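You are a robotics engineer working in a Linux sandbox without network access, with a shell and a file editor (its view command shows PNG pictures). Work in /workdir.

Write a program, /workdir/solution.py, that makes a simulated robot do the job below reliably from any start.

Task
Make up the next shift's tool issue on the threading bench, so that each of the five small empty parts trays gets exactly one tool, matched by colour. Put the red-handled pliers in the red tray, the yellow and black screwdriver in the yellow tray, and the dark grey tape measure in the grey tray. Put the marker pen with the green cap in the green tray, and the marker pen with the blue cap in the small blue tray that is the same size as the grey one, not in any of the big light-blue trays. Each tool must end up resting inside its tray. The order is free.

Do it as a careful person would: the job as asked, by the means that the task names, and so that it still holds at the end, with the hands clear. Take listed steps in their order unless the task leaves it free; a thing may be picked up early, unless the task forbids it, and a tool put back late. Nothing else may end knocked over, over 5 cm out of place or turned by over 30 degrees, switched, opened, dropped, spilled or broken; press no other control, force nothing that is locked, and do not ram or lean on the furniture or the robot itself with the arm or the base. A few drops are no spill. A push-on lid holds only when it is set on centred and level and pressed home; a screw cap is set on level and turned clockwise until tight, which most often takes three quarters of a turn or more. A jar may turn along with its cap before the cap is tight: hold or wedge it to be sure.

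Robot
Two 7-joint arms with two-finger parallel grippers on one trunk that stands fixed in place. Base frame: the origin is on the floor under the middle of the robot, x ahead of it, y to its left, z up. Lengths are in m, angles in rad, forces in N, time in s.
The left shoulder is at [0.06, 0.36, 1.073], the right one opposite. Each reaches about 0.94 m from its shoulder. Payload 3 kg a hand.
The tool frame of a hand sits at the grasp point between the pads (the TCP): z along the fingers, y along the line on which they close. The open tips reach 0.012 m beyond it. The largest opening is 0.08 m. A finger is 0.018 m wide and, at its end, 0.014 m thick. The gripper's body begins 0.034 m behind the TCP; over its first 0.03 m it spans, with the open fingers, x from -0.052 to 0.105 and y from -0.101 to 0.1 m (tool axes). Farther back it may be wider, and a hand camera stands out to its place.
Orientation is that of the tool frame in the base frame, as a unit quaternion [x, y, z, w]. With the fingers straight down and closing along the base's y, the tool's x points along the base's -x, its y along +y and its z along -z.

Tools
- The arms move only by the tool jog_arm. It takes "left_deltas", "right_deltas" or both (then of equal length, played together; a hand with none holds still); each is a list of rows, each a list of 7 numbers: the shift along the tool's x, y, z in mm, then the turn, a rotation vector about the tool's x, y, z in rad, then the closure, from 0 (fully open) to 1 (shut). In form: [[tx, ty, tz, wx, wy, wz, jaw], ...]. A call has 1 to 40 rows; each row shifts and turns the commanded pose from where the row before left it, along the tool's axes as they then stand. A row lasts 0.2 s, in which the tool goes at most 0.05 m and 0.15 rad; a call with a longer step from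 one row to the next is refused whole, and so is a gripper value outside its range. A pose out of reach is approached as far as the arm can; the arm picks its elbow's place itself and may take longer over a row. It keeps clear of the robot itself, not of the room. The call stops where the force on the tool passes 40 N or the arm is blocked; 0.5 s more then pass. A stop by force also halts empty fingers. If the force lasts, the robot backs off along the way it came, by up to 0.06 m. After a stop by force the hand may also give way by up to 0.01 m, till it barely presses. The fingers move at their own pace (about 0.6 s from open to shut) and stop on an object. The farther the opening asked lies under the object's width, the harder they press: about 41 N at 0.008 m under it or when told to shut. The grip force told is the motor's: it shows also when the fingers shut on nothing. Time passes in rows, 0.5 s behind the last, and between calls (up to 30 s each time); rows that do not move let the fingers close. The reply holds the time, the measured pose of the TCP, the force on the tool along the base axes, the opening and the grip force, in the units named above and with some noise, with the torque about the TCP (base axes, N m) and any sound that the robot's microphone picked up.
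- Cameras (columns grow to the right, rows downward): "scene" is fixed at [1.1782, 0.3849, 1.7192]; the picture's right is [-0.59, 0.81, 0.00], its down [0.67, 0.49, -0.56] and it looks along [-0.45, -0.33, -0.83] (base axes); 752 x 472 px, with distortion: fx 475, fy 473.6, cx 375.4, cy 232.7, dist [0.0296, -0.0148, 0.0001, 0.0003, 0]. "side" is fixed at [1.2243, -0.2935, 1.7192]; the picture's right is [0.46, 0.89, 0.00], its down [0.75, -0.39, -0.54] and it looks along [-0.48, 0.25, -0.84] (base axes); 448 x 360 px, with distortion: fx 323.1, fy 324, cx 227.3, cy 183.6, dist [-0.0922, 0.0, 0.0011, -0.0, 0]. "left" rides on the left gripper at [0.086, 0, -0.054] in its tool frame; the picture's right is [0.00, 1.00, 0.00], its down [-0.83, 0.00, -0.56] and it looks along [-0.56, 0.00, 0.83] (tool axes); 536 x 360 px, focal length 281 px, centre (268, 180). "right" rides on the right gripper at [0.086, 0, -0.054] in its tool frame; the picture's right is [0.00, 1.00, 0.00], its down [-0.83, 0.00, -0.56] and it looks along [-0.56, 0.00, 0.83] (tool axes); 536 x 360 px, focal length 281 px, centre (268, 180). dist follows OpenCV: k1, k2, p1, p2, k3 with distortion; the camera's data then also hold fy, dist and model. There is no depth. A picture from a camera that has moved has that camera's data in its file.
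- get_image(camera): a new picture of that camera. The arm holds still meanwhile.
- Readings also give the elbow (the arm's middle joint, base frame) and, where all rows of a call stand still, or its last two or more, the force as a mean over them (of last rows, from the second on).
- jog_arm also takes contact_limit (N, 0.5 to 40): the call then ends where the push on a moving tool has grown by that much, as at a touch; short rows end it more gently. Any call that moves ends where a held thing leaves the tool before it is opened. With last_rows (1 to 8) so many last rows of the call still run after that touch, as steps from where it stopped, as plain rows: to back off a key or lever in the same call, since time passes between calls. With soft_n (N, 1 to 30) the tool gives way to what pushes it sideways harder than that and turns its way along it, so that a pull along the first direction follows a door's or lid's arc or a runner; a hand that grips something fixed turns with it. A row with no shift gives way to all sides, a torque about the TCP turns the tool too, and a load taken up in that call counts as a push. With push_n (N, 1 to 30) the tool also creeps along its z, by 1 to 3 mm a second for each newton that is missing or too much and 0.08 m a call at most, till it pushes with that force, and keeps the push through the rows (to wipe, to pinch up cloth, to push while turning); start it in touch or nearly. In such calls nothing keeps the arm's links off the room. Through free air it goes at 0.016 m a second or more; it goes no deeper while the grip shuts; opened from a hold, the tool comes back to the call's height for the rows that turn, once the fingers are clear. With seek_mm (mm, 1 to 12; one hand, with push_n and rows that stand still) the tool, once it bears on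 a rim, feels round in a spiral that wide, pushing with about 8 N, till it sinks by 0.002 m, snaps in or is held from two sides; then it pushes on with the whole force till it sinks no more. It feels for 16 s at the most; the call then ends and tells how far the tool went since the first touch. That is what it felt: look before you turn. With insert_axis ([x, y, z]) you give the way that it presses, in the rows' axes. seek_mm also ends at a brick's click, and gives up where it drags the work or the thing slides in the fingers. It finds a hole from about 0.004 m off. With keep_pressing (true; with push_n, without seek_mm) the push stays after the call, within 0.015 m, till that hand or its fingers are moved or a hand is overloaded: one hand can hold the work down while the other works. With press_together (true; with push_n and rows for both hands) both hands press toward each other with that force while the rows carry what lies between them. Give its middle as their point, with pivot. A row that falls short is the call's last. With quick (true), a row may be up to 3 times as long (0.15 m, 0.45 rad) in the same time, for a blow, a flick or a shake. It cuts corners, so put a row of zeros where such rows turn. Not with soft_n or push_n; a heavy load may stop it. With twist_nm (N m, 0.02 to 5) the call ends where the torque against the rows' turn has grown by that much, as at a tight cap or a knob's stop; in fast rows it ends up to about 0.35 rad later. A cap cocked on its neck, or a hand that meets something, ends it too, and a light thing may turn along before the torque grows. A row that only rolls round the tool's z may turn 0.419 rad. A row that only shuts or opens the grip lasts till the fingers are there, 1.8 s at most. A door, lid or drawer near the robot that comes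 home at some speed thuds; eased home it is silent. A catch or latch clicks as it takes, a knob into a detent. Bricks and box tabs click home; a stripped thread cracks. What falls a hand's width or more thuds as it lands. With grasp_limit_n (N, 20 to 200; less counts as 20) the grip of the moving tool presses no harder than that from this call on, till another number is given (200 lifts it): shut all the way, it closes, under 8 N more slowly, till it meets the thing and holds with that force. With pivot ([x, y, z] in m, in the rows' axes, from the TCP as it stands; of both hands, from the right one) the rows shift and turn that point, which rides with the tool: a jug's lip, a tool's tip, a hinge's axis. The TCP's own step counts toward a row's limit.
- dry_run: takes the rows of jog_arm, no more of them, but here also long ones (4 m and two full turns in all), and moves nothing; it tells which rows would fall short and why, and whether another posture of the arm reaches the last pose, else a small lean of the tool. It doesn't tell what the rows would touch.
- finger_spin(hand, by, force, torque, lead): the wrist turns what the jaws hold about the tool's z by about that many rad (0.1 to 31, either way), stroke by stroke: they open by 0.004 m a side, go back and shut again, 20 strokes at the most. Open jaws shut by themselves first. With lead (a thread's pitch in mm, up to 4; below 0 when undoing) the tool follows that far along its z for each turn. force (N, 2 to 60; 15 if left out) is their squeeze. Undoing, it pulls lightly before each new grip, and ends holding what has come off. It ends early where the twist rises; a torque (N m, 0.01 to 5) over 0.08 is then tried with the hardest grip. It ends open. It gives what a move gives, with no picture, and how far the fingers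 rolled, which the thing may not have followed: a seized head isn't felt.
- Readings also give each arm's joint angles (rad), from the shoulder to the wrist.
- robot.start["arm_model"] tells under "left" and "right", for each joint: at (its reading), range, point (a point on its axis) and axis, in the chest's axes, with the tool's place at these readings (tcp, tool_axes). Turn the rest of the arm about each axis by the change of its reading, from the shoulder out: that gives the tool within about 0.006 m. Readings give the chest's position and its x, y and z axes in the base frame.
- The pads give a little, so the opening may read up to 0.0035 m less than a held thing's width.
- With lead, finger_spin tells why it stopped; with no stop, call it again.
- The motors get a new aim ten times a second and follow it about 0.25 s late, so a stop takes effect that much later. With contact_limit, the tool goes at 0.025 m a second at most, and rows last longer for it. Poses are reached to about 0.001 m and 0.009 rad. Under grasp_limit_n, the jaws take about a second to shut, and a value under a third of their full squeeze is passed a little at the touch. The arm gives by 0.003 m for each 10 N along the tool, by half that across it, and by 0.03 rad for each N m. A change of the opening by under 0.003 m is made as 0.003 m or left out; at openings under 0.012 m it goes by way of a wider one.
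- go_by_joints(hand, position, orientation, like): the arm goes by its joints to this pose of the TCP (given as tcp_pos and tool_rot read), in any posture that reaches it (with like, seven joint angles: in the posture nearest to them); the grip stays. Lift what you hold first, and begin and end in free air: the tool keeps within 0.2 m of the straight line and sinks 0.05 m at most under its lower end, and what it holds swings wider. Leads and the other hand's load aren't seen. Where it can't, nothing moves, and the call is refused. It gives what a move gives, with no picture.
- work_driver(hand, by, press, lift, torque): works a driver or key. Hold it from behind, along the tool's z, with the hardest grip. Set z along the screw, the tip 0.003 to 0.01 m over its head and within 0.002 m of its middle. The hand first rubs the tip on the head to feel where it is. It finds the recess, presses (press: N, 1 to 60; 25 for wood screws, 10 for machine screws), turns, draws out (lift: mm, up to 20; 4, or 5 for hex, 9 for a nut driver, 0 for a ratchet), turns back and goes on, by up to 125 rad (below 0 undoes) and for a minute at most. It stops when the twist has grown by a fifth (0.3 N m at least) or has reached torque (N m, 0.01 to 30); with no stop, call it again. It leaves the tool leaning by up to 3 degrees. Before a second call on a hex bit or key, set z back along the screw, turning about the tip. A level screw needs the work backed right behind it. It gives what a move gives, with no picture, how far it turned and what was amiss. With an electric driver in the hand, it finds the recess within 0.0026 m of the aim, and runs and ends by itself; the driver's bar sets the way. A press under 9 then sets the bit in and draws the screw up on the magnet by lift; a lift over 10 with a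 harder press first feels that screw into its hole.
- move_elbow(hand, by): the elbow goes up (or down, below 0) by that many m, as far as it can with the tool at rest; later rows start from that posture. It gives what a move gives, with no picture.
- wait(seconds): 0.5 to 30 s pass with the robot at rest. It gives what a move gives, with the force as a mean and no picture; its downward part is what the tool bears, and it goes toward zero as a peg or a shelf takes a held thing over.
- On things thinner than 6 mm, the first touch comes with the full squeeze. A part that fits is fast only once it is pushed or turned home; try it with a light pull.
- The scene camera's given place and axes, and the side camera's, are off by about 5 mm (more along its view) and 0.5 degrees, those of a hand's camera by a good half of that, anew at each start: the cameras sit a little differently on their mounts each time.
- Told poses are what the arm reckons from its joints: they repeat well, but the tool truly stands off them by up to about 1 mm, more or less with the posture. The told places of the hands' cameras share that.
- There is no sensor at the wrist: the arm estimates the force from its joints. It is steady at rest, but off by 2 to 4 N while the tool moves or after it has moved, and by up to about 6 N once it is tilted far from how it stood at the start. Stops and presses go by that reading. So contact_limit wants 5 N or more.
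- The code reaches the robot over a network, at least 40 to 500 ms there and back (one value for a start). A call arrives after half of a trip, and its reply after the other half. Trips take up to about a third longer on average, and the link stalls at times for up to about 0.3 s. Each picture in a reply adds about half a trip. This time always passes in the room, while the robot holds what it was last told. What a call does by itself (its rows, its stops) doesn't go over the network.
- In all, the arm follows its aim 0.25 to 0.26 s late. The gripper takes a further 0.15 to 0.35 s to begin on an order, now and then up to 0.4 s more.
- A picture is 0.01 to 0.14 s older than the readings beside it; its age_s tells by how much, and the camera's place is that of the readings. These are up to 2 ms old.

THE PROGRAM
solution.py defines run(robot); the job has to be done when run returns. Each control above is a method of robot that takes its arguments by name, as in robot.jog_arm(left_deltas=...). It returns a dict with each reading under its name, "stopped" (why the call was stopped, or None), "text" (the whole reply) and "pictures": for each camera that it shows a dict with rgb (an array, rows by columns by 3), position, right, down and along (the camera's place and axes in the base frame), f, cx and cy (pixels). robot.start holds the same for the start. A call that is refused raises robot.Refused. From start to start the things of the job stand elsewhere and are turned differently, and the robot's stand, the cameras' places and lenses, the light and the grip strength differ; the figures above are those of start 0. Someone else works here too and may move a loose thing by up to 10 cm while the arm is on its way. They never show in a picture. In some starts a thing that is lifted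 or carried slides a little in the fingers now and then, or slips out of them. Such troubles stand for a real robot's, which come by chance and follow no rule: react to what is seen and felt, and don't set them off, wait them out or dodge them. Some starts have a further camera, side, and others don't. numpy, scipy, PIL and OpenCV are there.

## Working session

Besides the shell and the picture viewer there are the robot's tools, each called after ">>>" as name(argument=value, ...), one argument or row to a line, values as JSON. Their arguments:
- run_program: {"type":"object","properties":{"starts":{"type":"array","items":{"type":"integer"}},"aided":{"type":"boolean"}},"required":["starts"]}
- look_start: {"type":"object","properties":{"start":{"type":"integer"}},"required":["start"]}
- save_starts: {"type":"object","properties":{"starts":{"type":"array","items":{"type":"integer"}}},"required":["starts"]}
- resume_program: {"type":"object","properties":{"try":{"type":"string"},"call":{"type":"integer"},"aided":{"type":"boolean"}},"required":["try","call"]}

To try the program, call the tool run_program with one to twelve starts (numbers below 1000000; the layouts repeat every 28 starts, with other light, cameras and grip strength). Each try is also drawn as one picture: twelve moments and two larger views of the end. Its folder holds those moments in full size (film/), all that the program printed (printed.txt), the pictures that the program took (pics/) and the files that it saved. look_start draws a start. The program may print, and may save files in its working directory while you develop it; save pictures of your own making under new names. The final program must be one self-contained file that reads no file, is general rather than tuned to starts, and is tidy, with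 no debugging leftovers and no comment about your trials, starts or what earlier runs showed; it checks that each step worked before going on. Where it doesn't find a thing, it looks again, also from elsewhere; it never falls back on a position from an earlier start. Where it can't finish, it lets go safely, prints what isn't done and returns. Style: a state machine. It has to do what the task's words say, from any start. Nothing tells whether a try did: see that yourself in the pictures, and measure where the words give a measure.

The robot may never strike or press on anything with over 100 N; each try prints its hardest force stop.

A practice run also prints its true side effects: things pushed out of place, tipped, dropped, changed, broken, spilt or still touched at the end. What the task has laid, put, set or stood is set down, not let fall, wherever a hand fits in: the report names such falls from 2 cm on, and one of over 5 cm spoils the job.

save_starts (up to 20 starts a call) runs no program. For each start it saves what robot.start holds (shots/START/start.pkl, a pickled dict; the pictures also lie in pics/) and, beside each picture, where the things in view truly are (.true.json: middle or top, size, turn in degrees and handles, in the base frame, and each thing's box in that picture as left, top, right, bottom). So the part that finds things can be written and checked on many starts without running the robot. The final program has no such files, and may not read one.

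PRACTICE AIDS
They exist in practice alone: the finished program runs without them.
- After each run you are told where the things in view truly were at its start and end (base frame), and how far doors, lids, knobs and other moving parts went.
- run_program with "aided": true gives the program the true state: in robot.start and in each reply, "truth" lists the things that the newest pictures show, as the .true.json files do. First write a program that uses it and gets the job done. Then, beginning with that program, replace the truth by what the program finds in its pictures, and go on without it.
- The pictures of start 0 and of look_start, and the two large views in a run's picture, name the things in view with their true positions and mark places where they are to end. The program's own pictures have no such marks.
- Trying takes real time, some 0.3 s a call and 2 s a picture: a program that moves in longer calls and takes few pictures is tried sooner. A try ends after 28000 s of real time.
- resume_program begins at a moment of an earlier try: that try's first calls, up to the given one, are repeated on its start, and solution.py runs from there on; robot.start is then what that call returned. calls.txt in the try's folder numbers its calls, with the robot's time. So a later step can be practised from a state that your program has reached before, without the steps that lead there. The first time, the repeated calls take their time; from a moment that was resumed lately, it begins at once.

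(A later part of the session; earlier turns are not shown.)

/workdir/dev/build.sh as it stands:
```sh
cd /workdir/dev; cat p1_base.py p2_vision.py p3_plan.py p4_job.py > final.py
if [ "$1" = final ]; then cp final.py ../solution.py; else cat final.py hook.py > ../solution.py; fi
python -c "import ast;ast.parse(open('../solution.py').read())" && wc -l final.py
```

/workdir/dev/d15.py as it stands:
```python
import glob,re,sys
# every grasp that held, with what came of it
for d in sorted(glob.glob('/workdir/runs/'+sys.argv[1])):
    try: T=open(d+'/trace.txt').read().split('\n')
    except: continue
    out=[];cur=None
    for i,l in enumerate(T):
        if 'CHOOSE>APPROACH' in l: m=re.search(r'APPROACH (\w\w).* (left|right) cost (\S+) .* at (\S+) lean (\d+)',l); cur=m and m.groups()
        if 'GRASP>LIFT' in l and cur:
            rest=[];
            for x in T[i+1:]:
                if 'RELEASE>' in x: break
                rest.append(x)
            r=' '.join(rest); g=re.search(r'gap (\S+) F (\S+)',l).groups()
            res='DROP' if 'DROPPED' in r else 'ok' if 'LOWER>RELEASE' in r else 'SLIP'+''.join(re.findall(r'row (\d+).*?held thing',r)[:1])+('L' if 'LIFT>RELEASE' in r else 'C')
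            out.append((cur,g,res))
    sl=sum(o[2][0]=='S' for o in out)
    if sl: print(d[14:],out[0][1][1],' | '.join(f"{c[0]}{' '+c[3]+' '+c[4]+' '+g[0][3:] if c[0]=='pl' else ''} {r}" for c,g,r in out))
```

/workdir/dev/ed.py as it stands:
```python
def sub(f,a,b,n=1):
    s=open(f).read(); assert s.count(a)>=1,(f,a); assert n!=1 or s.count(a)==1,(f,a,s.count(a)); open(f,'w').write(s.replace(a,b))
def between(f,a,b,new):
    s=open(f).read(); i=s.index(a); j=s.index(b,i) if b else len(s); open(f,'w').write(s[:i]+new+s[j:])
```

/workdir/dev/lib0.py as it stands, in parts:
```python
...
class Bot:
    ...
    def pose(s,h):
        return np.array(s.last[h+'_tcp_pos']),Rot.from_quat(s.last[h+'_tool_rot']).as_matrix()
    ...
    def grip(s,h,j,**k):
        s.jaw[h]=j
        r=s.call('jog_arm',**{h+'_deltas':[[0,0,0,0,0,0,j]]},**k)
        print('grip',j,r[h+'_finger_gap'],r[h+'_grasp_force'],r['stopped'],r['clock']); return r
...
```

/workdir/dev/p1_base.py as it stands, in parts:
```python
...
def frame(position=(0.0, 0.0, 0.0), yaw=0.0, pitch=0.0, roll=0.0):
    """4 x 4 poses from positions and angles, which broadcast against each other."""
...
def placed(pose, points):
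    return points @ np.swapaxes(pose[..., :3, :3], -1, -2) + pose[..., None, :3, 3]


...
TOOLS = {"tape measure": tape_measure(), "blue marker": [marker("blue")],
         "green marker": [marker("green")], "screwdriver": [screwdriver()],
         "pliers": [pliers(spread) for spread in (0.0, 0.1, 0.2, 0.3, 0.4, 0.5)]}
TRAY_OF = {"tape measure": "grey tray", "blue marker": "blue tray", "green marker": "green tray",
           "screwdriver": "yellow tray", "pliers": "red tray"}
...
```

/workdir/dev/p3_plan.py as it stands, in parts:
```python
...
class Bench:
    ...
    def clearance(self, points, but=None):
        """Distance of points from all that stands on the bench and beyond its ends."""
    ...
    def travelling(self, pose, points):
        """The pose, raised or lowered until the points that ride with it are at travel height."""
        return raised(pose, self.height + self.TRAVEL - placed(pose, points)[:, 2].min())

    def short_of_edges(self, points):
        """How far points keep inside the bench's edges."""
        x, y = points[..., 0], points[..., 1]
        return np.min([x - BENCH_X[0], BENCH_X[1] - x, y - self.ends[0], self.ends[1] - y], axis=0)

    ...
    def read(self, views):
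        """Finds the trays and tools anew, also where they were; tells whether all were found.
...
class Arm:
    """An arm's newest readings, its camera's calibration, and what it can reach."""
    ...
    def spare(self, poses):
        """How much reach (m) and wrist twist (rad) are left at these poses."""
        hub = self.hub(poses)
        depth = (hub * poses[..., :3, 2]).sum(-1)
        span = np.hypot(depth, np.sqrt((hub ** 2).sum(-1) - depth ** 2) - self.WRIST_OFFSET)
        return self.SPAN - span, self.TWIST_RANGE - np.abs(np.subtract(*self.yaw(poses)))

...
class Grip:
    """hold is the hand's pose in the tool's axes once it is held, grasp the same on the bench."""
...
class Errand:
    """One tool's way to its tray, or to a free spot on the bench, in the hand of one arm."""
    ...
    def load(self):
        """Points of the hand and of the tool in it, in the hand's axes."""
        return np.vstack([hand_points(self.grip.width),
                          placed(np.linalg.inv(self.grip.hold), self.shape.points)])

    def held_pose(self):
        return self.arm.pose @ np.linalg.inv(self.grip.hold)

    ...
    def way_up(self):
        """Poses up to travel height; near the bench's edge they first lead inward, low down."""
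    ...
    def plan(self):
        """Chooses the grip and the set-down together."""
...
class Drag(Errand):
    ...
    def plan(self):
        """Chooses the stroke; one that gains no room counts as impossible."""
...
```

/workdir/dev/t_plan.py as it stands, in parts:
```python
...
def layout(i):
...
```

```bash
cd /workdir; for s in 133 400; do sed -n 3,16p runs/024_start$s/trace.txt | cut -c1-150; done; grep -c 'LOWER>CARRY' runs/0[12]*/trace.txt | grep -v ':0'; cd dev; python - <<'E'
import pickle
for s,rng in((133,range(30,48)),(400,range(26,40))):
    log=pickle.load(open(f'/workdir/runs/024_start{s}/log.pkl','rb'))
    for i in rng:
        n,k,r=log[i]
        if n=='jog_arm' and 'contact_limit' in k: print(s,i,len(k['left_deltas']),r['left_tcp_pos'],r['left_wrist_force'],'<-',log[i-1][2].get('left_wrist_force') or log[i-2][2].get('left_wrist_force'),(r['stopped'] or '')[:20])
E
```

```text
[21 26s] CHOOSE>APPROACH tape measure left cost 0.5 spot None at -0.002 lean 10/9 open 0.069
[23 42s] APPROACH>GRASP 0.632,0.190,73 0.56/0.92 d [ 1.3 -0.2 -5.6]
[28 50s] GRASP>LIFT gap 0.0338 F 30.8 off [-0.2  0.2  1.1] bias [-2.2 -2.1 -9.1] moved 1
[29 53s] LIFT>CARRY 
[30 56s] CARRY>ALIGN gap 0.0325
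[31 56s] ALIGN>LOWER hold [ 0. -0.  0. -0. -0. -0.] tray 0.871,0.233,2 0.67/1.00 d [ 0.1 -0.3] fall -0
[34 64s] LOWER>CARRY off [ 0.6  1.1 17.7] touch
[35 66s] CARRY>ALIGN gap 0.0319
[36 66s] ALIGN>LOWER hold [ 0. -0.  0. -0. -0. -0.] tray 0.870,0.233,2 0.63/0.99 d [-0.6 -0.4] fall -0
[39 74s] LOWER>RELEASE off [-0.5  0.3 15.2] touch
[41 76s] RELEASE>SURVEY 
[50 88s] SURVEY>CHOOSE re 0.827,-0.342,161 0.86/1.00 | ye 0.881,-0.159,0 0.93/0.98 | gr 0.836,0.069,175 0.89/1.00 | gr 0.871,0.234,2 0.65/0.99 | bl 0.
[50 88s] CHOOSE>APPROACH blue marker left cost 4.2 spot None at -0.029 lean 19/13 open 0.036
[52 101s] APPROACH>GRASP 0.696,0.505,87 0.92/1.00 d [-0.8 -0.5 -0. ]
[18 19s] CHOOSE>APPROACH tape measure left cost 0.7 spot None at 0.003 lean 12/12 open 0.071
[20 32s] APPROACH>GRASP 0.667,0.246,97 0.67/0.95 d [ 1.3 -0.2 -1.1]
[25 40s] GRASP>LIFT gap 0.0320 F 24.0 off [ 0.6  0.5 -0.6] bias [-1.5 -2.1  4. ] moved 1
[26 44s] LIFT>CARRY 
[27 46s] CARRY>ALIGN gap 0.0320
[28 46s] ALIGN>LOWER hold [ 0.  0.  0. -0. -0.  0.] tray 0.880,0.159,0 0.66/1.00 d [-0.  -0.7] fall -0
[31 56s] LOWER>CARRY off [ 0.2  0.2 23. ] touch
[32 58s] CARRY>ALIGN gap 0.0320
[33 58s] ALIGN>LOWER hold [ 0.  0.  0. -0. -0.  0.] tray 0.880,0.159,0 0.64/1.00 d [ 0.  -0.3] fall -0
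[36 66s] LOWER>RELEASE off [-1.   0.8 23.3] touch
[38 68s] RELEASE>SURVEY 
[44 77s] SURVEY>CHOOSE re 0.880,-0.413,22 0.78/1.00 | ye 0.886,-0.203,142 0.90/0.95 | gr 0.880,-0.000,0 0.82/0.97 | gr 0.880,0.160,0 0.69/1.00 | bl 0.
[44 77s] CHOOSE>APPROACH blue marker left cost 7.1 spot None at 0.006 lean 5/6 open 0.042
[46 90s] APPROACH>GRASP 0.736,0.376,-98 0.92/1.00 d [-0.4  0.8  0.1]
runs/013_start22/trace.txt:1
runs/014_start108/trace.txt:6
runs/014_start5/trace.txt:1
runs/015_start114/trace.txt:1
runs/017_start129/trace.txt:2
runs/017_start130/trace.txt:6
runs/017_start132/trace.txt:11
runs/024_start133/trace.txt:1
runs/024_start400/trace.txt:1
133 33 19 [0.8388, 0.2355, 0.8303] [0.1, 0.8, -0.9] <- [1.0, 0.2, -1.7] 
133 34 10 [0.8392, 0.2362, 0.8185] [0.2, 0.4, -1.6] <- [0.1, 0.8, -0.9] stopped in row 7 (le
133 38 19 [0.8383, 0.2358, 0.8303] [-0.3, 0.9, -1.5] <- [-0.2, 0.1, -2.1] 
133 39 10 [0.8378, 0.2363, 0.8157] [0.7, 0.4, -2.5] <- [-0.3, 0.9, -1.5] stopped in row 8 (le
400 30 19 [0.8407, 0.1659, 0.8271] [0.6, -0.5, -0.5] <- [1.1, 0.3, -1.6] 
400 31 10 [0.8416, 0.1657, 0.8208] [0.6, -0.4, 0.6] <- [0.6, -0.5, -0.5] stopped in row 5 (le
400 35 19 [0.8399, 0.1677, 0.8272] [0.7, -1.5, 2.1] <- [0.6, -0.3, -1.8] 
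400 36 10 [0.8402, 0.1669, 0.8209] [0.8, 0.0, 1.2] <- [0.7, -1.5, 2.1] stopped in row 5 (le
```

>>> run_program(
  starts=[407,108,409,410,411,412,413,414,415,416,417,418],
  aided=true,
)

```text
start 407: the program ran to its end; ended at 275 s after 123 calls; force stops 0; side effects: pliers was let fall 2 cm into its place; picture: runs/025_start407/film.png
truly, at the start (base frame, m): pliers middle [0.693, -0.422, 0.758], turned -62.0 degrees; parts tray middle [0.951, -0.388, 0.77], turned 105.0 degrees; cross screwdriver middle [0.687, -0.189, 0.761], turned -157.0 degrees; parts tray middle [0.88, -0.16, 0.77], turned 0.0 degrees; marker pen middle [0.703, -0.055, 0.759], turned 6.0 degrees; parts tray middle [0.88, 0.0, 0.775], turned 0.0 degrees; tape measure middle [0.664, 0.146, 0.783], turned -157.0 degrees; parts tray middle [0.88, 0.16, 0.775], turned 0.0 degrees; marker pen middle [0.722, 0.306, 0.759], turned -80.0 degrees; parts tray middle [0.894, 0.411, 0.775], turned 173.0 degrees
truly, at the end (base frame, m): pliers middle [0.956, -0.389, 0.762], turned -58.0 degrees; parts tray middle [0.951, -0.386, 0.77], turned 105.0 degrees; cross screwdriver middle [0.882, -0.172, 0.765], turned -11.0 degrees; parts tray middle [0.88, -0.16, 0.77], turned 0.0 degrees; marker pen middle [0.874, -0.011, 0.763], turned 9.0 degrees; parts tray middle [0.88, 0.0, 0.775], turned 0.0 degrees; tape measure middle [0.849, 0.165, 0.787], turned -180.0 degrees; parts tray middle [0.88, 0.16, 0.775], turned 0.0 degrees; marker pen middle [0.874, 0.411, 0.763], turned -148.0 degrees; parts tray middle [0.894, 0.411, 0.775], turned 173.0 degrees
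Each tool rests in its tray.
ca | TA ok | BL ok | GR ok | SC ok | PL ok | fi 274s real 708s

start 108: the program ran to its end; ended at 379 s after 158 calls; force stops 0; side effects: none; picture: runs/025_start108/film.png
truly, at the start (base frame, m): pliers middle [0.74, -0.364, 0.758], turned -123.0 degrees; parts tray middle [0.938, -0.389, 0.77], turned -84.0 degrees; cross screwdriver middle [0.69, -0.04, 0.761], turned 128.0 degrees; parts tray middle [0.858, -0.156, 0.77], turned 1.0 degrees; marker pen middle [0.724, 0.184, 0.759], turned 101.0 degrees; parts tray middle [0.88, 0.0, 0.775], turned 0.0 degrees; tape measure middle [0.645, 0.193, 0.783], turned -122.0 degrees; parts tray middle [0.88, 0.16, 0.775], turned 0.0 degrees; marker pen middle [0.637, 0.409, 0.759], turned -109.0 degrees; parts tray middle [0.832, 0.418, 0.775], turned -99.0 degrees
truly, at the end (base frame, m): pliers middle [0.934, -0.392, 0.762], turned -102.0 degrees; parts tray middle [0.939, -0.391, 0.77], turned -84.0 degrees; cross screwdriver middle [0.855, -0.168, 0.765], turned -17.0 degrees; parts tray middle [0.858, -0.156, 0.77], turned 1.0 degrees; marker pen middle [0.873, 0.011, 0.763], turned 173.0 degrees; parts tray middle [0.88, 0.0, 0.775], turned 0.0 degrees; tape measure middle [0.847, 0.165, 0.787], turned -167.0 degrees; parts tray middle [0.88, 0.16, 0.775], turned 0.0 degrees; marker pen middle [0.833, 0.418, 0.763], turned -128.0 degrees; parts tray middle [0.832, 0.418, 0.775], turned -99.0 degrees
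Each tool rests in its tray.
ca | TA ok | BL ap gr li ca re | GR ok | SC ok | BL ok | PL ap gr li ca re | PL ok | fi 379s real 1000s

start 409: the program ran to its end; ended at 255 s after 124 calls; force stops 0; side effects: none; picture: runs/025_start409/film.png
truly, at the start (base frame, m): pliers middle [0.778, -0.409, 0.758], turned 3.0 degrees; parts tray middle [0.88, -0.26, 0.77], turned 0.0 degrees; cross screwdriver middle [0.697, -0.153, 0.761], turned -45.0 degrees; parts tray middle [0.937, -0.104, 0.77], turned -173.0 degrees; marker pen middle [0.742, 0.049, 0.759], turned -79.0 degrees; parts tray middle [0.88, 0.05, 0.775], turned 0.0 degrees; tape measure middle [0.637, 0.068, 0.783], turned -75.0 degrees; parts tray middle [0.88, 0.21, 0.775], turned 0.0 degrees; marker pen middle [0.771, 0.567, 0.759], turned -109.0 degrees; parts tray middle [0.919, 0.418, 0.775], turned -108.0 degrees
truly, at the end (base frame, m): pliers middle [0.878, -0.269, 0.762], turned 0.0 degrees; parts tray middle [0.879, -0.26, 0.77], turned 0.0 degrees; cross screwdriver middle [0.936, -0.106, 0.765], turned 13.0 degrees; parts tray middle [0.937, -0.104, 0.77], turned -173.0 degrees; marker pen middle [0.863, 0.048, 0.763], turned -25.0 degrees; parts tray middle [0.88, 0.05, 0.775], turned 0.0 degrees; tape measure middle [0.838, 0.218, 0.787], turned -1.0 degrees; parts tray middle [0.88, 0.21, 0.775], turned 0.0 degrees; marker pen middle [0.92, 0.397, 0.763], turned -145.0 degrees; parts tray middle [0.919, 0.418, 0.775], turned -108.0 degrees; insulating sleeve middle [0.813, -0.7, 0.823], turned -151.0 degrees; insulating sleeve middle [0.868, -0.696, 0.823], turned 115.0 degrees
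Each tool rests in its tray.
ca | TA ok | BL ok | SC ok | PL ok | GR ok | fi 255s real 682s

start 410: the program ran to its end; ended at 350 s after 155 calls; force stops 0; side effects: none; picture: runs/025_start410/film.png
truly, at the start (base frame, m): pliers middle [0.792, -0.498, 0.758], turned -179.0 degrees; parts tray middle [0.9, -0.299, 0.77], turned -138.0 degrees; cross screwdriver middle [0.679, -0.123, 0.761], turned 7.0 degrees; parts tray middle [0.88, -0.11, 0.77], turned 0.0 degrees; marker pen middle [0.736, 0.015, 0.759], turned 90.0 degrees; parts tray middle [0.88, 0.05, 0.775], turned 0.0 degrees; tape measure middle [0.71, 0.247, 0.783], turned -103.0 degrees; parts tray middle [0.88, 0.21, 0.775], turned 0.0 degrees; marker pen middle [0.672, 0.366, 0.759], turned -122.0 degrees; parts tray middle [0.839, 0.482, 0.775], turned -69.0 degrees
truly, at the end (base frame, m): pliers middle [0.899, -0.296, 0.762], turned -137.0 degrees; parts tray middle [0.9, -0.299, 0.77], turned -137.0 degrees; cross screwdriver middle [0.877, -0.094, 0.765], turned 18.0 degrees; parts tray middle [0.88, -0.11, 0.77], turned 0.0 degrees; marker pen middle [0.869, 0.069, 0.763], turned 1.0 degrees; parts tray middle [0.88, 0.05, 0.775], turned 0.0 degrees; tape measure middle [0.844, 0.215, 0.787], turned -2.0 degrees; parts tray middle [0.88, 0.21, 0.775], turned 0.0 degrees; marker pen middle [0.819, 0.477, 0.763], turned -69.0 degrees; parts tray middle [0.839, 0.482, 0.775], turned -69.0 degrees; insulating sleeve middle [0.813, -0.7, 0.823], turned -151.0 degrees; insulating sleeve middle [0.868, -0.696, 0.823], turned 115.0 degrees
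Each tool rests in its tray.
ca | TA ok | BL ok | SC ok | GR ok | PL ap gr | PL ap gr li ca re | PL ok | fi 350s real 1017s

start 411: the program ran to its end; ended at 320 s after 139 calls; force stops 0; side effects: none; picture: runs/025_start411/film.png
truly, at the start (base frame, m): pliers middle [0.709, -0.483, 0.758], turned 100.0 degrees; parts tray middle [0.933, -0.422, 0.77], turned -4.0 degrees; cross screwdriver middle [0.653, -0.223, 0.761], turned -111.0 degrees; parts tray middle [0.88, -0.21, 0.77], turned 0.0 degrees; marker pen middle [0.67, 0.005, 0.759], turned -101.0 degrees; parts tray middle [0.88, -0.05, 0.775], turned 0.0 degrees; tape measure middle [0.747, 0.093, 0.783], turned -101.0 degrees; parts tray middle [0.88, 0.11, 0.775], turned 0.0 degrees; marker pen middle [0.859, 0.435, 0.759], turned 31.0 degrees; parts tray middle [0.88, 0.27, 0.775], turned 0.0 degrees
truly, at the end (base frame, m): pliers middle [0.93, -0.421, 0.762], turned -163.0 degrees; parts tray middle [0.933, -0.422, 0.77], turned -4.0 degrees; cross screwdriver middle [0.88, -0.226, 0.765], turned -19.0 degrees; parts tray middle [0.88, -0.21, 0.77], turned 0.0 degrees; marker pen middle [0.871, -0.058, 0.763], turned -170.0 degrees; parts tray middle [0.88, -0.05, 0.775], turned 0.0 degrees; tape measure middle [0.845, 0.125, 0.787], turned 0.0 degrees; parts tray middle [0.88, 0.11, 0.775], turned 0.0 degrees; marker pen middle [0.864, 0.272, 0.764], turned -39.0 degrees; parts tray middle [0.88, 0.27, 0.775], turned 0.0 degrees
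Each tool rests in its tray.
ca | TA ok | BL ap gr | GR ok | SC ok | BL ok | PL ok | fi 320s real 864s

start 412: the program ran to its end; ended at 363 s after 155 calls; force stops 0; side effects: none; picture: runs/025_start412/film.png
truly, at the start (base frame, m): pliers middle [0.722, -0.477, 0.758], turned -13.0 degrees; parts tray middle [0.737, -0.314, 0.77], turned 43.0 degrees; cross screwdriver middle [0.709, -0.118, 0.761], turned -48.0 degrees; parts tray middle [0.88, -0.11, 0.77], turned 0.0 degrees; marker pen middle [0.659, 0.029, 0.759], turned 85.0 degrees; parts tray middle [0.88, 0.05, 0.775], turned 0.0 degrees; tape measure middle [0.709, 0.192, 0.783], turned 154.0 degrees; parts tray middle [0.88, 0.21, 0.775], turned 0.0 degrees; marker pen middle [0.731, 0.565, 0.759], turned -21.0 degrees; parts tray middle [0.904, 0.413, 0.775], turned -158.0 degrees
truly, at the end (base frame, m): pliers middle [0.734, -0.307, 0.762], turned -138.0 degrees; parts tray middle [0.738, -0.313, 0.77], turned 42.0 degrees; cross screwdriver middle [0.875, -0.097, 0.765], turned 22.0 degrees; parts tray middle [0.88, -0.11, 0.77], turned 0.0 degrees; marker pen middle [0.87, 0.062, 0.763], turned -6.0 degrees; parts tray middle [0.88, 0.05, 0.775], turned 0.0 degrees; tape measure middle [0.846, 0.214, 0.787], turned 180.0 degrees; parts tray middle [0.88, 0.21, 0.775], turned 0.0 degrees; marker pen middle [0.891, 0.426, 0.762], turned 22.0 degrees; parts tray middle [0.904, 0.413, 0.775], turned -158.0 degrees; insulating sleeve middle [0.813, -0.7, 0.823], turned -151.0 degrees; insulating sleeve middle [0.868, -0.696, 0.823], turned 115.0 degrees
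Each tool rests in its tray.
ca | TA ok | BL ap gr | GR ap gr li re | SC ok | PL ok | BL ok | GR ok | fi 362s real 1060s

start 413: the program ran to its end; ended at 315 s after 137 calls; force stops 0; side effects: none; picture: runs/025_start413/film.png
truly, at the start (base frame, m): pliers middle [0.717, -0.551, 0.758], turned 83.0 degrees; parts tray middle [0.825, -0.342, 0.77], turned -19.0 degrees; cross screwdriver middle [0.64, -0.278, 0.761], turned 74.0 degrees; parts tray middle [0.88, -0.16, 0.77], turned 0.0 degrees; marker pen middle [0.751, -0.115, 0.759], turned 83.0 degrees; parts tray middle [0.835, 0.068, 0.775], turned 175.0 degrees; tape measure middle [0.634, 0.188, 0.783], turned 74.0 degrees; parts tray middle [0.87, 0.233, 0.775], turned 2.0 degrees; marker pen middle [0.697, 0.505, 0.759], turned 87.0 degrees; parts tray middle [0.912, 0.413, 0.775], turned 164.0 degrees
truly, at the end (base frame, m): pliers middle [0.83, -0.335, 0.762], turned 160.0 degrees; parts tray middle [0.826, -0.343, 0.77], turned -19.0 degrees; cross screwdriver middle [0.88, -0.162, 0.765], turned 0.0 degrees; parts tray middle [0.88, -0.16, 0.77], turned 0.0 degrees; marker pen middle [0.825, 0.044, 0.763], turned 158.0 degrees; parts tray middle [0.835, 0.068, 0.775], turned 175.0 degrees; tape measure middle [0.83, 0.238, 0.787], turned 92.0 degrees; parts tray middle [0.87, 0.233, 0.775], turned 2.0 degrees; marker pen middle [0.91, 0.407, 0.763], turned -1.0 degrees; parts tray middle [0.912, 0.413, 0.775], turned 164.0 degrees
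Each tool rests in its tray.
ca | TA ok | BL ok | SC ok | PL ap gr | PL ok | GR ok | fi 315s real 873s

start 414: the program ran to its end; ended at 302 s after 125 calls; force stops 0; side effects: none; picture: runs/025_start414/film.png
truly, at the start (base frame, m): pliers middle [0.801, -0.589, 0.758], turned 50.0 degrees; parts tray middle [0.813, -0.378, 0.77], turned 15.0 degrees; cross screwdriver middle [0.657, -0.114, 0.761], turned 75.0 degrees; parts tray middle [0.826, -0.206, 0.77], turned 1.0 degrees; marker pen middle [0.735, -0.035, 0.759], turned -79.0 degrees; parts tray middle [0.88, -0.05, 0.775], turned 0.0 degrees; tape measure middle [0.708, 0.093, 0.783], turned 92.0 degrees; parts tray middle [0.88, 0.11, 0.775], turned 0.0 degrees; marker pen middle [0.719, 0.443, 0.759], turned -65.0 degrees; parts tray middle [0.895, 0.312, 0.775], turned -85.0 degrees
truly, at the end (base frame, m): pliers middle [0.813, -0.386, 0.762], turned 15.0 degrees; parts tray middle [0.813, -0.378, 0.77], turned 15.0 degrees; cross screwdriver middle [0.821, -0.195, 0.765], turned 21.0 degrees; parts tray middle [0.826, -0.206, 0.77], turned 1.0 degrees; marker pen middle [0.87, -0.071, 0.763], turned 2.0 degrees; parts tray middle [0.88, -0.05, 0.775], turned 0.0 degrees; tape measure middle [0.844, 0.115, 0.787], turned 179.0 degrees; parts tray middle [0.88, 0.11, 0.775], turned 0.0 degrees; marker pen middle [0.89, 0.33, 0.763], turned -44.0 degrees; parts tray middle [0.895, 0.312, 0.775], turned -85.0 degrees
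Each tool rests in its tray.
ca | TA ok | BL ok | SC ok | PL ok | GR ok | fi 301s real 784s

start 415: the program ran to its end; ended at 268 s after 126 calls; force stops 0; side effects: none; picture: runs/025_start415/film.png
truly, at the start (base frame, m): pliers middle [0.676, -0.324, 0.758], turned -119.0 degrees; parts tray middle [0.865, -0.374, 0.77], turned -144.0 degrees; cross screwdriver middle [0.671, -0.189, 0.761], turned 170.0 degrees; parts tray middle [0.88, -0.11, 0.77], turned 0.0 degrees; marker pen middle [0.634, -0.056, 0.759], turned 102.0 degrees; parts tray middle [0.88, 0.05, 0.775], turned 0.0 degrees; tape measure middle [0.657, 0.113, 0.783], turned -90.0 degrees; parts tray middle [0.862, 0.214, 0.775], turned 173.0 degrees; marker pen middle [0.666, 0.586, 0.759], turned -150.0 degrees; parts tray middle [0.855, 0.485, 0.775], turned 93.0 degrees
truly, at the end (base frame, m): pliers middle [0.864, -0.37, 0.762], turned -144.0 degrees; parts tray middle [0.865, -0.374, 0.77], turned -144.0 degrees; cross screwdriver middle [0.875, -0.097, 0.765], turned 22.0 degrees; parts tray middle [0.88, -0.11, 0.77], turned 0.0 degrees; marker pen middle [0.864, 0.047, 0.763], turned 146.0 degrees; parts tray middle [0.88, 0.05, 0.775], turned 0.0 degrees; tape measure middle [0.822, 0.219, 0.787], turned -97.0 degrees; parts tray middle [0.862, 0.214, 0.775], turned 173.0 degrees; marker pen middle [0.837, 0.484, 0.763], turned -96.0 degrees; parts tray middle [0.855, 0.485, 0.775], turned 93.0 degrees; insulating sleeve middle [0.813, -0.7, 0.823], turned -151.0 degrees; insulating sleeve middle [0.868, -0.696, 0.823], turned 115.0 degrees
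Each tool rests in its tray.
ca | TA ok | BL ok | GR ok | SC ok | PL ok | fi 267s real 744s

start 416: the program ran to its end; ended at 469 s after 212 calls; force stops 0; side effects: tape measure on the floor; pliers was let fall 3 cm into its place; picture: runs/025_start416/film.png
truly, at the start (base frame, m): pliers middle [0.74, -0.364, 0.758], turned -123.0 degrees; parts tray middle [0.938, -0.389, 0.77], turned -84.0 degrees; cross screwdriver middle [0.69, -0.04, 0.761], turned 128.0 degrees; parts tray middle [0.858, -0.156, 0.77], turned 1.0 degrees; marker pen middle [0.724, 0.184, 0.759], turned 101.0 degrees; parts tray middle [0.88, 0.0, 0.775], turned 0.0 degrees; tape measure middle [0.645, 0.193, 0.783], turned -122.0 degrees; parts tray middle [0.88, 0.16, 0.775], turned 0.0 degrees; marker pen middle [0.637, 0.409, 0.759], turned -109.0 degrees; parts tray middle [0.832, 0.418, 0.775], turned -99.0 degrees
truly, at the end (base frame, m): pliers middle [0.945, -0.381, 0.762], turned 115.0 degrees; parts tray middle [0.938, -0.388, 0.77], turned -84.0 degrees; cross screwdriver middle [0.854, -0.17, 0.765], turned -18.0 degrees; parts tray middle [0.858, -0.156, 0.77], turned 1.0 degrees; marker pen middle [0.863, 0.0, 0.763], turned 152.0 degrees; parts tray middle [0.88, 0.0, 0.775], turned 0.0 degrees; tape measure middle [0.574, 0.133, 0.034], turned -106.0 degrees; parts tray middle [0.88, 0.16, 0.775], turned 0.0 degrees; marker pen middle [0.818, 0.419, 0.763], turned -81.0 degrees; parts tray middle [0.832, 0.418, 0.775], turned -99.0 degrees
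Not done: tape measure not seen resting in the grey tray.
ca | TA ap gr li re | BL ok | GR ap gr li re | SC ok | GR ok | PL ok | fi 469s real 1332s

start 417: the program ran to its end; ended at 285 s after 126 calls; force stops 0; side effects: none; picture: runs/025_start417/film.png
truly, at the start (base frame, m): pliers middle [0.785, -0.474, 0.758], turned 85.0 degrees; parts tray middle [0.916, -0.365, 0.77], turned -96.0 degrees; cross screwdriver middle [0.654, -0.265, 0.761], turned 54.0 degrees; parts tray middle [0.88, -0.16, 0.77], turned 0.0 degrees; marker pen middle [0.699, -0.088, 0.759], turned -79.0 degrees; parts tray middle [0.88, 0.0, 0.775], turned 0.0 degrees; tape measure middle [0.626, -0.001, 0.783], turned -99.0 degrees; parts tray middle [0.88, 0.16, 0.775], turned 0.0 degrees; marker pen middle [0.663, 0.406, 0.759], turned 42.0 degrees; parts tray middle [0.867, 0.353, 0.775], turned -160.0 degrees
truly, at the end (base frame, m): pliers middle [0.917, -0.369, 0.762], turned -75.0 degrees; parts tray middle [0.916, -0.365, 0.77], turned -96.0 degrees; cross screwdriver middle [0.881, -0.162, 0.765], turned 2.0 degrees; parts tray middle [0.88, -0.16, 0.77], turned 0.0 degrees; marker pen middle [0.872, -0.009, 0.763], turned -172.0 degrees; parts tray middle [0.88, 0.0, 0.775], turned 0.0 degrees; tape measure middle [0.844, 0.168, 0.787], turned 1.0 degrees; parts tray middle [0.88, 0.16, 0.775], turned 0.0 degrees; marker pen middle [0.862, 0.375, 0.763], turned 30.0 degrees; parts tray middle [0.867, 0.353, 0.775], turned -160.0 degrees
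Each tool rests in its tray.
ca | TA ok | BL ok | SC ok | GR ok | PL ok | fi 285s real 750s

start 418: the program ran to its end; ended at 314 s after 142 calls; force stops 0; side effects: none; picture: runs/025_start418/film.png
truly, at the start (base frame, m): pliers middle [0.704, -0.435, 0.758], turned 26.0 degrees; parts tray middle [0.915, -0.303, 0.77], turned 105.0 degrees; cross screwdriver middle [0.663, -0.11, 0.761], turned 19.0 degrees; parts tray middle [0.863, -0.111, 0.77], turned -178.0 degrees; marker pen middle [0.748, 0.101, 0.759], turned 83.0 degrees; parts tray middle [0.88, 0.05, 0.775], turned 0.0 degrees; tape measure middle [0.622, -0.003, 0.783], turned 91.0 degrees; parts tray middle [0.88, 0.21, 0.775], turned 0.0 degrees; marker pen middle [0.652, 0.402, 0.759], turned -92.0 degrees; parts tray middle [0.839, 0.475, 0.775], turned 113.0 degrees
truly, at the end (base frame, m): pliers middle [0.918, -0.306, 0.762], turned -51.0 degrees; parts tray middle [0.915, -0.302, 0.77], turned 105.0 degrees; cross screwdriver middle [0.862, -0.098, 0.765], turned 22.0 degrees; parts tray middle [0.863, -0.111, 0.77], turned -178.0 degrees; marker pen middle [0.87, 0.063, 0.763], turned -5.0 degrees; parts tray middle [0.88, 0.05, 0.775], turned 0.0 degrees; tape measure middle [0.839, 0.215, 0.787], turned -180.0 degrees; parts tray middle [0.88, 0.21, 0.775], turned 0.0 degrees; marker pen middle [0.819, 0.468, 0.764], turned -67.0 degrees; parts tray middle [0.839, 0.475, 0.775], turned 113.0 degrees; insulating sleeve middle [0.813, -0.7, 0.823], turned -151.0 degrees; insulating sleeve middle [0.868, -0.696, 0.823], turned 115.0 degrees
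Each tool rests in its tray.
ca | TA ap gr li ca al lo ca al lo re | BL ap gr | SC ok | BL ok | GR ok | PL ok | fi 314s real 852s
```

```bash
cd /workdir; sed -n 1,12p runs/025_start416/trace.txt | cut -c1-170; cd dev; python - <<'E'
import pickle,numpy as np
log=pickle.load(open('/workdir/runs/025_start416/log.pkl','rb'))
for i in range(19,34):
    n,k,r=log[i]
    t=[(x['centre'],x['yaw'],x['tilt']) for x in r.get('truth',[]) if 'tape' in x['name']]
    print(i,n,len(k.get('left_deltas',[])),r.get('clock'),r.get('left_tcp_pos'),r.get('left_finger_gap'),t,(r.get('stopped') or '')[:50])
print(np.round(log[26][1]['left_deltas'],3))
print(log[26][2]['text'])
E
ls ../runs/025_start416/film ../runs/025_start416/pics | head -50; python d15.py '02[45]*'
```

```text
[12 11s] CALIBRATE>SURVEY z0.7497 ends -0.622 0.628
[18 16s] SURVEY>CHOOSE re 0.938,-0.390,96 0.73/1.00 | ye 0.859,-0.156,1 0.87/0.96 | gr 0.880,0.000,0 0.79/0.97 | gr 0.880,0.160,0 0.81/0.99 | bl 0.832,0.417,81 0.79/1.00 
[18 16s] CHOOSE>APPROACH tape measure left cost 0.8 spot None at -0.001 lean 13/13 open 0.073
[20 29s] APPROACH>GRASP 0.646,0.194,58 0.71/0.93 d [ 0.5 -0.5 -1.4]
[25 37s] GRASP>LIFT gap 0.0320 F 36.2 off [ 0.3 -0.1 -0.4] bias [-1.3 -2.7 -5. ] moved 0
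STOP 26 stopped in row 8 (left hand): the held thing left the tool; the commanded pose is now the measured one
[26 39s] LIFT>RELEASE 
[27 41s] RELEASE>SURVEY 
[45 65s] SURVEY>CHOOSE re 0.938,-0.390,96 0.76/1.00 | ye 0.858,-0.156,1 0.85/0.94 | gr 0.880,-0.000,0 0.80/0.94 | gr 0.880,0.160,0 0.79/0.98 | bl 0.832,0.417,81 0.81/1.00
[45 65s] CHOOSE>APPROACH blue marker left cost 2.0 spot None at -0.010 lean 5/1 open 0.041
[47 89s] APPROACH>GRASP 0.639,0.409,-110 0.91/1.00 d [-0.8  0.7  0. ]
[52 98s] GRASP>LIFT gap 0.0157 F 35.7 off [0.2 0.4 0.6] bias [-2.5  1.1  0.8] moved 1
19 jog_arm 10 28.8 [0.6302, 0.17, 0.9121] 0.073 [([0.645, 0.193, 0.783], -122.0, 1)] 
20 get_image 0 None None None [([0.645, 0.193, 0.783], -122.0, 1)] 
21 jog_arm 2 30.0 [0.646, 0.193, 0.8535] 0.073 [([0.645, 0.193, 0.783], -122.0, 1)] 
22 jog_arm 10 32.6 [0.6452, 0.1944, 0.8249] 0.073 [([0.645, 0.193, 0.783], -122.0, 1)] 
23 jog_arm 11 35.3 [0.6457, 0.193, 0.7944] 0.073 [([0.645, 0.193, 0.783], -122.0, 1)] 
24 jog_arm 1 36.7 [0.6457, 0.1932, 0.7944] 0.032 [([0.645, 0.193, 0.784], -122.0, 0)] 
25 get_image 0 None None None [([0.645, 0.193, 0.784], -122.0, 0)] 
26 jog_arm 8 39.2 [0.6535, 0.1931, 0.8847] 0.0 [([0.555, 0.223, 0.518], -45.0, 67)] stopped in row 8 (left hand): the held thing left 
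27 jog_arm 1 40.6 [0.6536, 0.1931, 0.8846] 0.04 [([0.574, 0.132, 0.035], -110.0, 97)] 
28 jog_arm 10 43.2 [0.6605, 0.1611, 1.1103] 0.08 [([0.574, 0.133, 0.034], -106.0, 101)] 
29 get_image 0 None None None [([0.574, 0.133, 0.034], -106.0, 101)] 
30 get_image 0 None None None [([0.574, 0.133, 0.034], -106.0, 101)] 
31 jog_arm 7 45.4 [0.6599, 0.4196, 1.1092] 0.08 [([0.574, 0.133, 0.034], -106.0, 101)] 
32 get_image 0 None None None [([0.574, 0.133, 0.034], -106.0, 101)] 
33 get_image 0 None None None [([0.574, 0.133, 0.034], -106.0, 101)] 
[[ 2.6680e+00  4.0000e-03 -1.1700e+01  0.0000e+00 -0.0000e+00 -0.0000e+00
   1.0000e+00]
 [ 4.1430e+00  6.7680e+00  9.4700e-01  0.0000e+00  0.0000e+00  0.0000e+00
   1.0000e+00]
 [ 2.8900e+00  4.0000e-03 -1.2674e+01  0.0000e+00 -0.0000e+00  0.0000e+00
   1.0000e+00]
 [ 2.8900e+00  4.0000e-03 -1.2674e+01  0.0000e+00  0.0000e+00  0.0000e+00
   1.0000e+00]
 [ 2.8900e+00  4.0000e-03 -1.2674e+01  0.0000e+00 -0.0000e+00 -0.0000e+00
   1.0000e+00]
 [ 2.8900e+00  4.0000e-03 -1.2674e+01  0.0000e+00 -0.0000e+00 -0.0000e+00
   1.0000e+00]
 [ 2.8900e+00  4.0000e-03 -1.2674e+01  0.0000e+00  0.0000e+00 -0.0000e+00
   1.0000e+00]
 [ 2.8900e+00  4.0000e-03 -1.2674e+01  0.0000e+00  0.0000e+00  0.0000e+00
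   1.0000e+00]]
clock: 39.2
left_tcp_pos: [0.6535, 0.1931, 0.8847]
left_tool_rot: [0.87, 0.481, 0.098, -0.054]
left_wrist_force: [0.4, 0.1, -1.7]
left_moment: [-0.06, -0.06, -0.18]
left_finger_gap: 0.0
left_grasp_force: 27.8
left_joint angles: [-0.066, 0.471, 0.396, 1.981, -0.593, 0.749, -1.4]
left_elbow: [0.2729, 0.3422, 1.32]
right_tcp_pos: [0.6602, -0.4201, 1.1101]
right_tool_rot: [0.938, 0.002, 0.346, -0.001]
right_wrist_force: [-1.0, 1.8, -0.2]
right_moment: [-0.3, 0.08, 0.02]
right_finger_gap: 0.08
right_grasp_force: 0.1
right_joint angles: [-0.145, -0.084, 0.07, 2.344, 0.318, 0.183, -3.51]
right_elbow: [0.1161, -0.3621, 1.3949]
left joints allow a turn about the tool's z of: [2.443, -4.363]
chest position: [-0.0002, 0.0001, 1.0729]
chest axes: [[1.0, 0.0, 0.0001], [0.0, 1.0, 0.0], [-0.0001, 0.0, 1.0]]
stopped in row 8 (left hand): the held thing left the tool; the commanded pose is now the measured one
../runs/025_start416/film:
00_0s.png
01_16s.png
02_41s.png
03_63s.png
04_100s.png
05_134s.png
06_180s.png
07_237s.png
08_290s.png
09_342s.png
10_407s.png
11_469s.png

../runs/025_start416/pics:
000_left.json
000_left.png
000_right.json
000_right.png
000_scene.json
000_scene.png
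000_side.json
000_side.png
002_left.json
002_left.png
003_right.json
003_right.png
006_left.json
006_left.png
007_right.json
007_right.png
009_left.json
009_left.png
010_right.json
010_right.png
013_left.json
013_left.png
014_right.json
014_right.png
016_left.json
016_left.png
017_right.json
017_right.png
020_left.json
020_left.png
021_right.json
021_right.png
024_left.json
024_left.png
030_left.json
024_start402 39.0 ta ok | bl ok | gr ok | sc SLIP13L | pl 0.009 4 473 SLIP7L | sc ok | pl 0.009 5 475 SLIP6L | pl -0.008 1 500 ok
024_start403 38.3 ta ok | bl ok | gr ok | pl 0.014 18 467 SLIP9C | sc ok | pl 0.013 13 472 ok
024_start404 44.5 ta SLIP7L | gr ok | sc ok | pl 0.014 19 467 ok | ta ok | bl ok
024_start407 26.5 ta ok | bl ok | gr ok | sc ok | pl 0.015 23 459 SLIP7L | pl 0.014 20 465 SLIP6L | pl 0.050 10 234 SLIP29C | pl 0.012 9 475 ok | pl 0.052 21 238 SLIP22C | pl 0.052 19 234 SLIP9C | pl 0.050 9 234 SLIP9C | pl 0.049 7 234 SLIP12C | pl 0.052 18 238 SLIP9C | pl 0.049 7 234 SLIP11C | pl 0.052 20 238 SLIP10C | pl 0.052 18 234 SLIP9C | pl 0.051 13 238 SLIP8C
025_start108 29.5 ta ok | bl SLIP7C | gr ok | sc ok | bl ok | pl 0.006 11 480 SLIP6C | pl 0.006 14 482 ok
025_start410 33.3 ta ok | bl ok | sc ok | gr ok | pl 0.006 21 477 SLIP8C | pl 0.006 12 481 ok
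025_start412 40.3 ta ok | gr SLIP7L | sc ok | pl 0.006 10 479 ok | bl ok | gr ok
025_start416 36.2 ta SLIP8L | bl ok | gr SLIP8L | sc ok | gr ok | pl 0.006 23 474 ok
```

```bash
cd /workdir/dev; cat > d19.py <<'E'
import pickle,glob,numpy as np,os
K=dict(t='tape',b='mark',g='mark',s='cros',p='plie'); out=[]
for d in sorted(glob.glob('/workdir/runs/0[12]*')):
    if not os.path.exists(d+'/states.pkl'): continue
    L=pickle.load(open(d+'/log.pkl','rb')); S=pickle.load(open(d+'/states.pkl','rb'))
    for j,s in enumerate(S):
        if s[1]=='LIFT' and 'held thing' in (L[s[0]][2]['stopped'] or ''):
            e=s[3]; n=e['name']; nx=next(x for x in S[j:] if x[1]=='SURVEY'); r=L[s[0]][2]
            P=np.array(r[e['arm']+'_tcp_pos']); P0=np.array(L[s[0]-2][2][e['arm']+'_tcp_pos']); at=e['tool'][:3,3]+P-P0
            T=[t for t in L[nx[0]][2].get('truth',[]) if t['name'][:4]==K[n[0]]]
            if not T: out.append((n[0],9,d[14:],np.round(at[:2],3),'gone')); continue
            t=min(T,key=lambda t:np.linalg.norm(np.array(t['centre'][:2])-at[:2])); dd=np.array(t['centre'][:2])-at[:2]
            out.append((n[0].replace('g','b'),round(float(np.linalg.norm(dd)),3),d[14:],np.round(at[:2],3),np.round(dd,3),t['tilt']))
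for o in sorted(out,key=lambda o:o[:2]): print(*o)
E
python d19.py; cat > d20.py <<'E'
import sys; A=sys.argv[1:]; sys.argv=sys.argv[:1]; src=open('t_plan.py').read().split("if __name__")[0]; exec(src)
import pickle as pk
# where the lift of each tool leaves the low level, per layout (plans cached)
for i in map(int,A) if A else range(28):
    b=layout(i); st=pickle.load(open(f'../shots/{i}/start.pkl','rb')); arms=[Arm('left',1,st),Arm('right',-1,st)]; out=[]
    for name in list(TOOLS):
        t=b.tools[name]
        if b.short_of_edges(t.pose[:3,3])<.09:
            a=arms[int(b.trays[TRAY_OF[name]].pose[1,3]+t.pose[1,3]<0)]; f=f'/tmp/plan_{i}_{name[:2]}.pkl'; e=Errand(b,name,a)
            if os.path.exists(f): e.grip=Grip(*pk.load(open(f,'rb')))
            else: g=e.plan().grip; pk.dump((g.hold,g.grasp,g.width,g.opening),open(f,'wb'))
            a.pose=t.pose@e.grip.grasp; w=e.way_up(); m=w[1]@np.linalg.inv(e.grip.hold)
            out.append(f"{name[:2]} {1000*b.short_of_edges(t.pose[:3,3]):.0f}>{1000*b.short_of_edges(m[:3,3]):.0f}@{1000*(w[1]-a.pose)[2,3]:.0f}")
        del b.tools[name]
    print(i,*out,sep=' | ',flush=True)
E
OMP_NUM_THREADS=1 python d20.py
```

```text
b 0.0 016_start127 [ 0.704 -0.054] [0. 0.] 0
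b 0.002 015_start114 [0.71  0.578] [0.002 0.001] 0
b 0.002 015_start116 [0.834 0.508] [ 0.001 -0.001] 0
b 0.002 015_start116 [0.833 0.508] [ 0.002 -0.001] 0
b 0.002 023_start133 [ 0.751 -0.115] [0.001 0.002] 0
b 0.003 015_start114 [0.71 0.58] [0.003 0.001] 0
b 0.003 015_start114 [0.709 0.572] [ 0.003 -0.002] 0
b 0.005 015_start114 [0.71  0.578] [-0.    -0.005] 0
b 0.005 016_start123 [0.743 0.004] [0.005 0.002] 63
b 0.016 015_start113 [0.699 0.031] [-0.016 -0.002] 0
b 0.016 025_start412 [0.711 0.031] [-0.016 -0.003] 18
b 0.019 023_start352 [0.747 0.336] [ 0.001 -0.019] 0
b 0.021 016_start120 [0.71 0.13] [-0.017  0.012] 18
b 0.022 016_start123 [0.702 0.005] [-0.021  0.008] 54
b 0.029 023_start377 [0.693 0.106] [-0.026  0.011] 90
b 0.035 025_start416 [0.723 0.184] [-0.006  0.035] 0
b 0.052 016_start122 [0.71  0.014] [-0.05   0.015] 145
p 0.003 024_start402 [ 0.678 -0.474] [ 0.002 -0.002] 1
p 0.004 024_start407 [ 0.715 -0.479] [ 0.004 -0.002] 1
p 0.008 015_start116 [ 0.677 -0.402] [ 0.008 -0.001] 1
p 0.008 023_start108 [ 0.731 -0.416] [-0.008 -0.001] 1
p 0.008 024_start407 [ 0.71  -0.481] [ 0.004 -0.006] 1
p 0.009 015_start110 [ 0.719 -0.421] [ 0.003 -0.009] 1
p 0.009 023_start108 [ 0.744 -0.381] [-0.008 -0.004] 1
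p 0.01 016_start122 [ 0.678 -0.474] [0.009 0.003] 1
p 0.01 023_start108 [ 0.746 -0.369] [-0.008 -0.006] 1
p 0.01 024_start402 [ 0.686 -0.475] [ 0.01  -0.002] 1
p 0.011 015_start110 [ 0.71  -0.427] [ 0.011 -0.002] 1
p 0.012 016_start122 [ 0.685 -0.467] [-0.012 -0.002] 179
p 0.012 023_start108 [ 0.735 -0.404] [-0.01  -0.006] 1
p 0.012 024_start403 [ 0.71 -0.43] [-0.006 -0.011] 1
p 0.012 025_start108 [ 0.746 -0.371] [-0.008  0.009] 1
p 0.015 023_start108 [ 0.742 -0.392] [-0.014 -0.006] 1
p 0.028 023_start133 [ 0.822 -0.327] [-0.022  0.017] 15
s 0.001 016_start123 [ 0.756 -0.208] [ 0.    -0.001] 37
s 0.002 024_start402 [ 0.71  -0.277] [0.002 0.   ] 0
t 0.0 024_start404 [0.71  0.129] [-0.  0.] 1
t 0.004 015_start5 [0.752 0.399] [-0.004 -0.   ] 1
t 0.053 015_start108 [0.659 0.191] [ 0.048 -0.023] 90
t 0.1 025_start416 [0.654 0.194] [-0.08  -0.061] 101
0 | bl 58>100@12 | gr 54>71@12 | sc 60>100@12
1 | ta 49>100@12 | gr 62>86@12 | pl 68>88@12
2 | ta 37>100@12 | bl 31>100@12 | gr 83>100@12 | sc 80>100@12 | pl 35>100@12
3 | ta 23>42@12
4 | ta 51>100@12 | sc 37>100@12 | pl 15>68@12
5 | gr 38>100@12 | sc 66>96@12 | pl 49>49@12
6 | ta 21>100@12 | bl 50>88@12 | gr 26>54@12 | pl 55>100@12
7 | ta 28>100@12 | gr 79>89@12 | sc 84>100@12 | pl 72>100@12
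8 | ta 58>100@12 | gr 54>100@12 | sc 81>100@12 | pl 70>89@12
9 | ta 52>52@12 | bl 29>38@12 | sc 72>100@12
10 | ta 46>100@12 | gr 74>100@12 | sc 17>100@12 | pl 39>77@12
11 | ta 76>100@12 | bl 55>100@12 | gr 53>88@12 | sc 44>79@12 | pl 64>96@12
12 | gr 62>100@12 | sc 60>100@12
13 | ta 59>100@12 | gr 64>100@12 | sc 71>86@12 | pl 89>96@12
14 | ta 50>100@12 | sc 16>100@12 | pl 66>87@12
15 | ta 54>100@12 | sc 77>89@12 | pl 90>100@12
16 | ta 41>100@12 | gr 32>92@12 | sc 31>100@12
17 | ta 27>82@12 | sc 87>100@12
18 | bl 62>100@12 | sc 69>85@12 | pl 70>70@12
19 | gr 60>75@12 | sc 43>100@12
20 | gr 49>100@12
21 | ta 24>100@12 | bl 87>89@12 | sc 30>83@12 | pl 75>100@12
22 | sc 47>80@12
23 | ta 47>100@12 | bl 56>100@12 | gr 24>72@12 | sc 61>95@12 | pl 73>100@12
24 | ta 35>51@12 | bl 27>36@12 | sc 80>95@12
25 | ta 16>37@12 | bl 53>100@12 | gr 89>100@12 | sc 44>100@12
26 | ta 12>89@12 | bl 42>56@12 | sc 53>71@12
27 | ta 24>72@12 | bl 17>69@12 | sc 90>100@12
```

```bash
cd /workdir/dev; python - <<'E'
from ed import *
between('p3_plan.py','    def way_up(self):','    def way_over','''    def way_up(self):
        """Poses up to travel height; near the bench's edge they first lead inward, low down."""
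        bench, load = self.bench, self.load()
        angle, height, length = np.meshgrid(np.arange(12) * math.pi / 6, (0.012, 0.027, 0.042),
                                            np.linspace(0, 0.11, 12), indexing="ij")
        shifts = np.stack([length * np.cos(angle), length * np.sin(angle), height], -1)
        poses = frame(shifts) @ self.arm.pose
        free = ((bench.clearance(placed(poses, load), self.name).min(-1) > 0.008)
                & (self.arm.spare(poses)[0] > 0.005))
        inside = np.minimum(bench.short_of_edges(self.held_pose()[:3, 3] + shifts), 0.1)
        gain = np.where(free.cumprod(-1) | (length == 0), inside - 0.1 * length - height, -np.inf)
        best = np.unravel_index(gain.argmax(), gain.shape)
        return [poses[best[:2]][0], poses[best], bench.travelling(poses[best], load)]

''')
E
sh build.sh; time OMP_NUM_THREADS=1 python d20.py
```

```text
1525 final.py
0 | bl 58>108@12 | gr 54>89@12 | sc 60>100@12
1 | ta 49>99@12 | gr 62>97@12 | pl 68>103@12
2 | ta 37>107@12 | bl 31>100@12 | gr 83>103@12 | sc 80>100@12 | pl 35>105@12
3 | ta 23>103@27
4 | ta 51>101@12 | sc 37>107@12 | pl 15>84@12
5 | gr 38>108@12 | sc 66>101@12 | pl 49>101@12
6 | ta 21>101@12 | bl 50>100@12 | gr 26>69@12 | pl 55>105@12
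7 | ta 28>108@12 | gr 79>96@12 | sc 84>104@12 | pl 72>102@12
8 | ta 58>108@12 | gr 54>104@12 | sc 81>101@12 | pl 70>104@12
9 | ta 52>102@27 | bl 29>81@12 | sc 72>102@12
10 | ta 46>106@12 | gr 74>104@12 | sc 17>107@12 | pl 39>99@12
11 | ta 76>106@12 | bl 55>105@12 | gr 53>96@12 | sc 44>105@12 | pl 64>104@12
12 | gr 62>102@12 | sc 60>100@12
13 | ta 59>99@12 | gr 64>104@12 | sc 71>106@12 | pl 89>99@12
14 | ta 50>100@12 | sc 16>106@12 | pl 66>101@12
15 | ta 54>104@12 | sc 77>94@12 | pl 90>100@12
16 | ta 41>101@12 | gr 32>102@12 | sc 31>101@12
17 | ta 27>96@12 | sc 87>107@12
18 | bl 62>102@12 | sc 69>94@12 | pl 70>100@12
19 | gr 60>100@12 | sc 43>103@12
20 | gr 49>99@12
21 | ta 24>104@12 | bl 87>104@12 | sc 30>99@12 | pl 75>101@12
22 | sc 47>108@12
23 | ta 47>107@12 | bl 56>99@12 | gr 24>84@12 | sc 61>101@12 | pl 73>103@12
24 | ta 35>105@27 | bl 27>105@12 | sc 80>100@12
25 | ta 16>103@12 | bl 53>103@12 | gr 89>109@12 | sc 44>104@12
26 | ta 12>92@12 | bl 42>102@12 | sc 53>98@12
27 | ta 24>102@12 | bl 17>107@12 | sc 90>100@12
real	0m1.754s
user	0m1.325s
sys	0m0.351s
```

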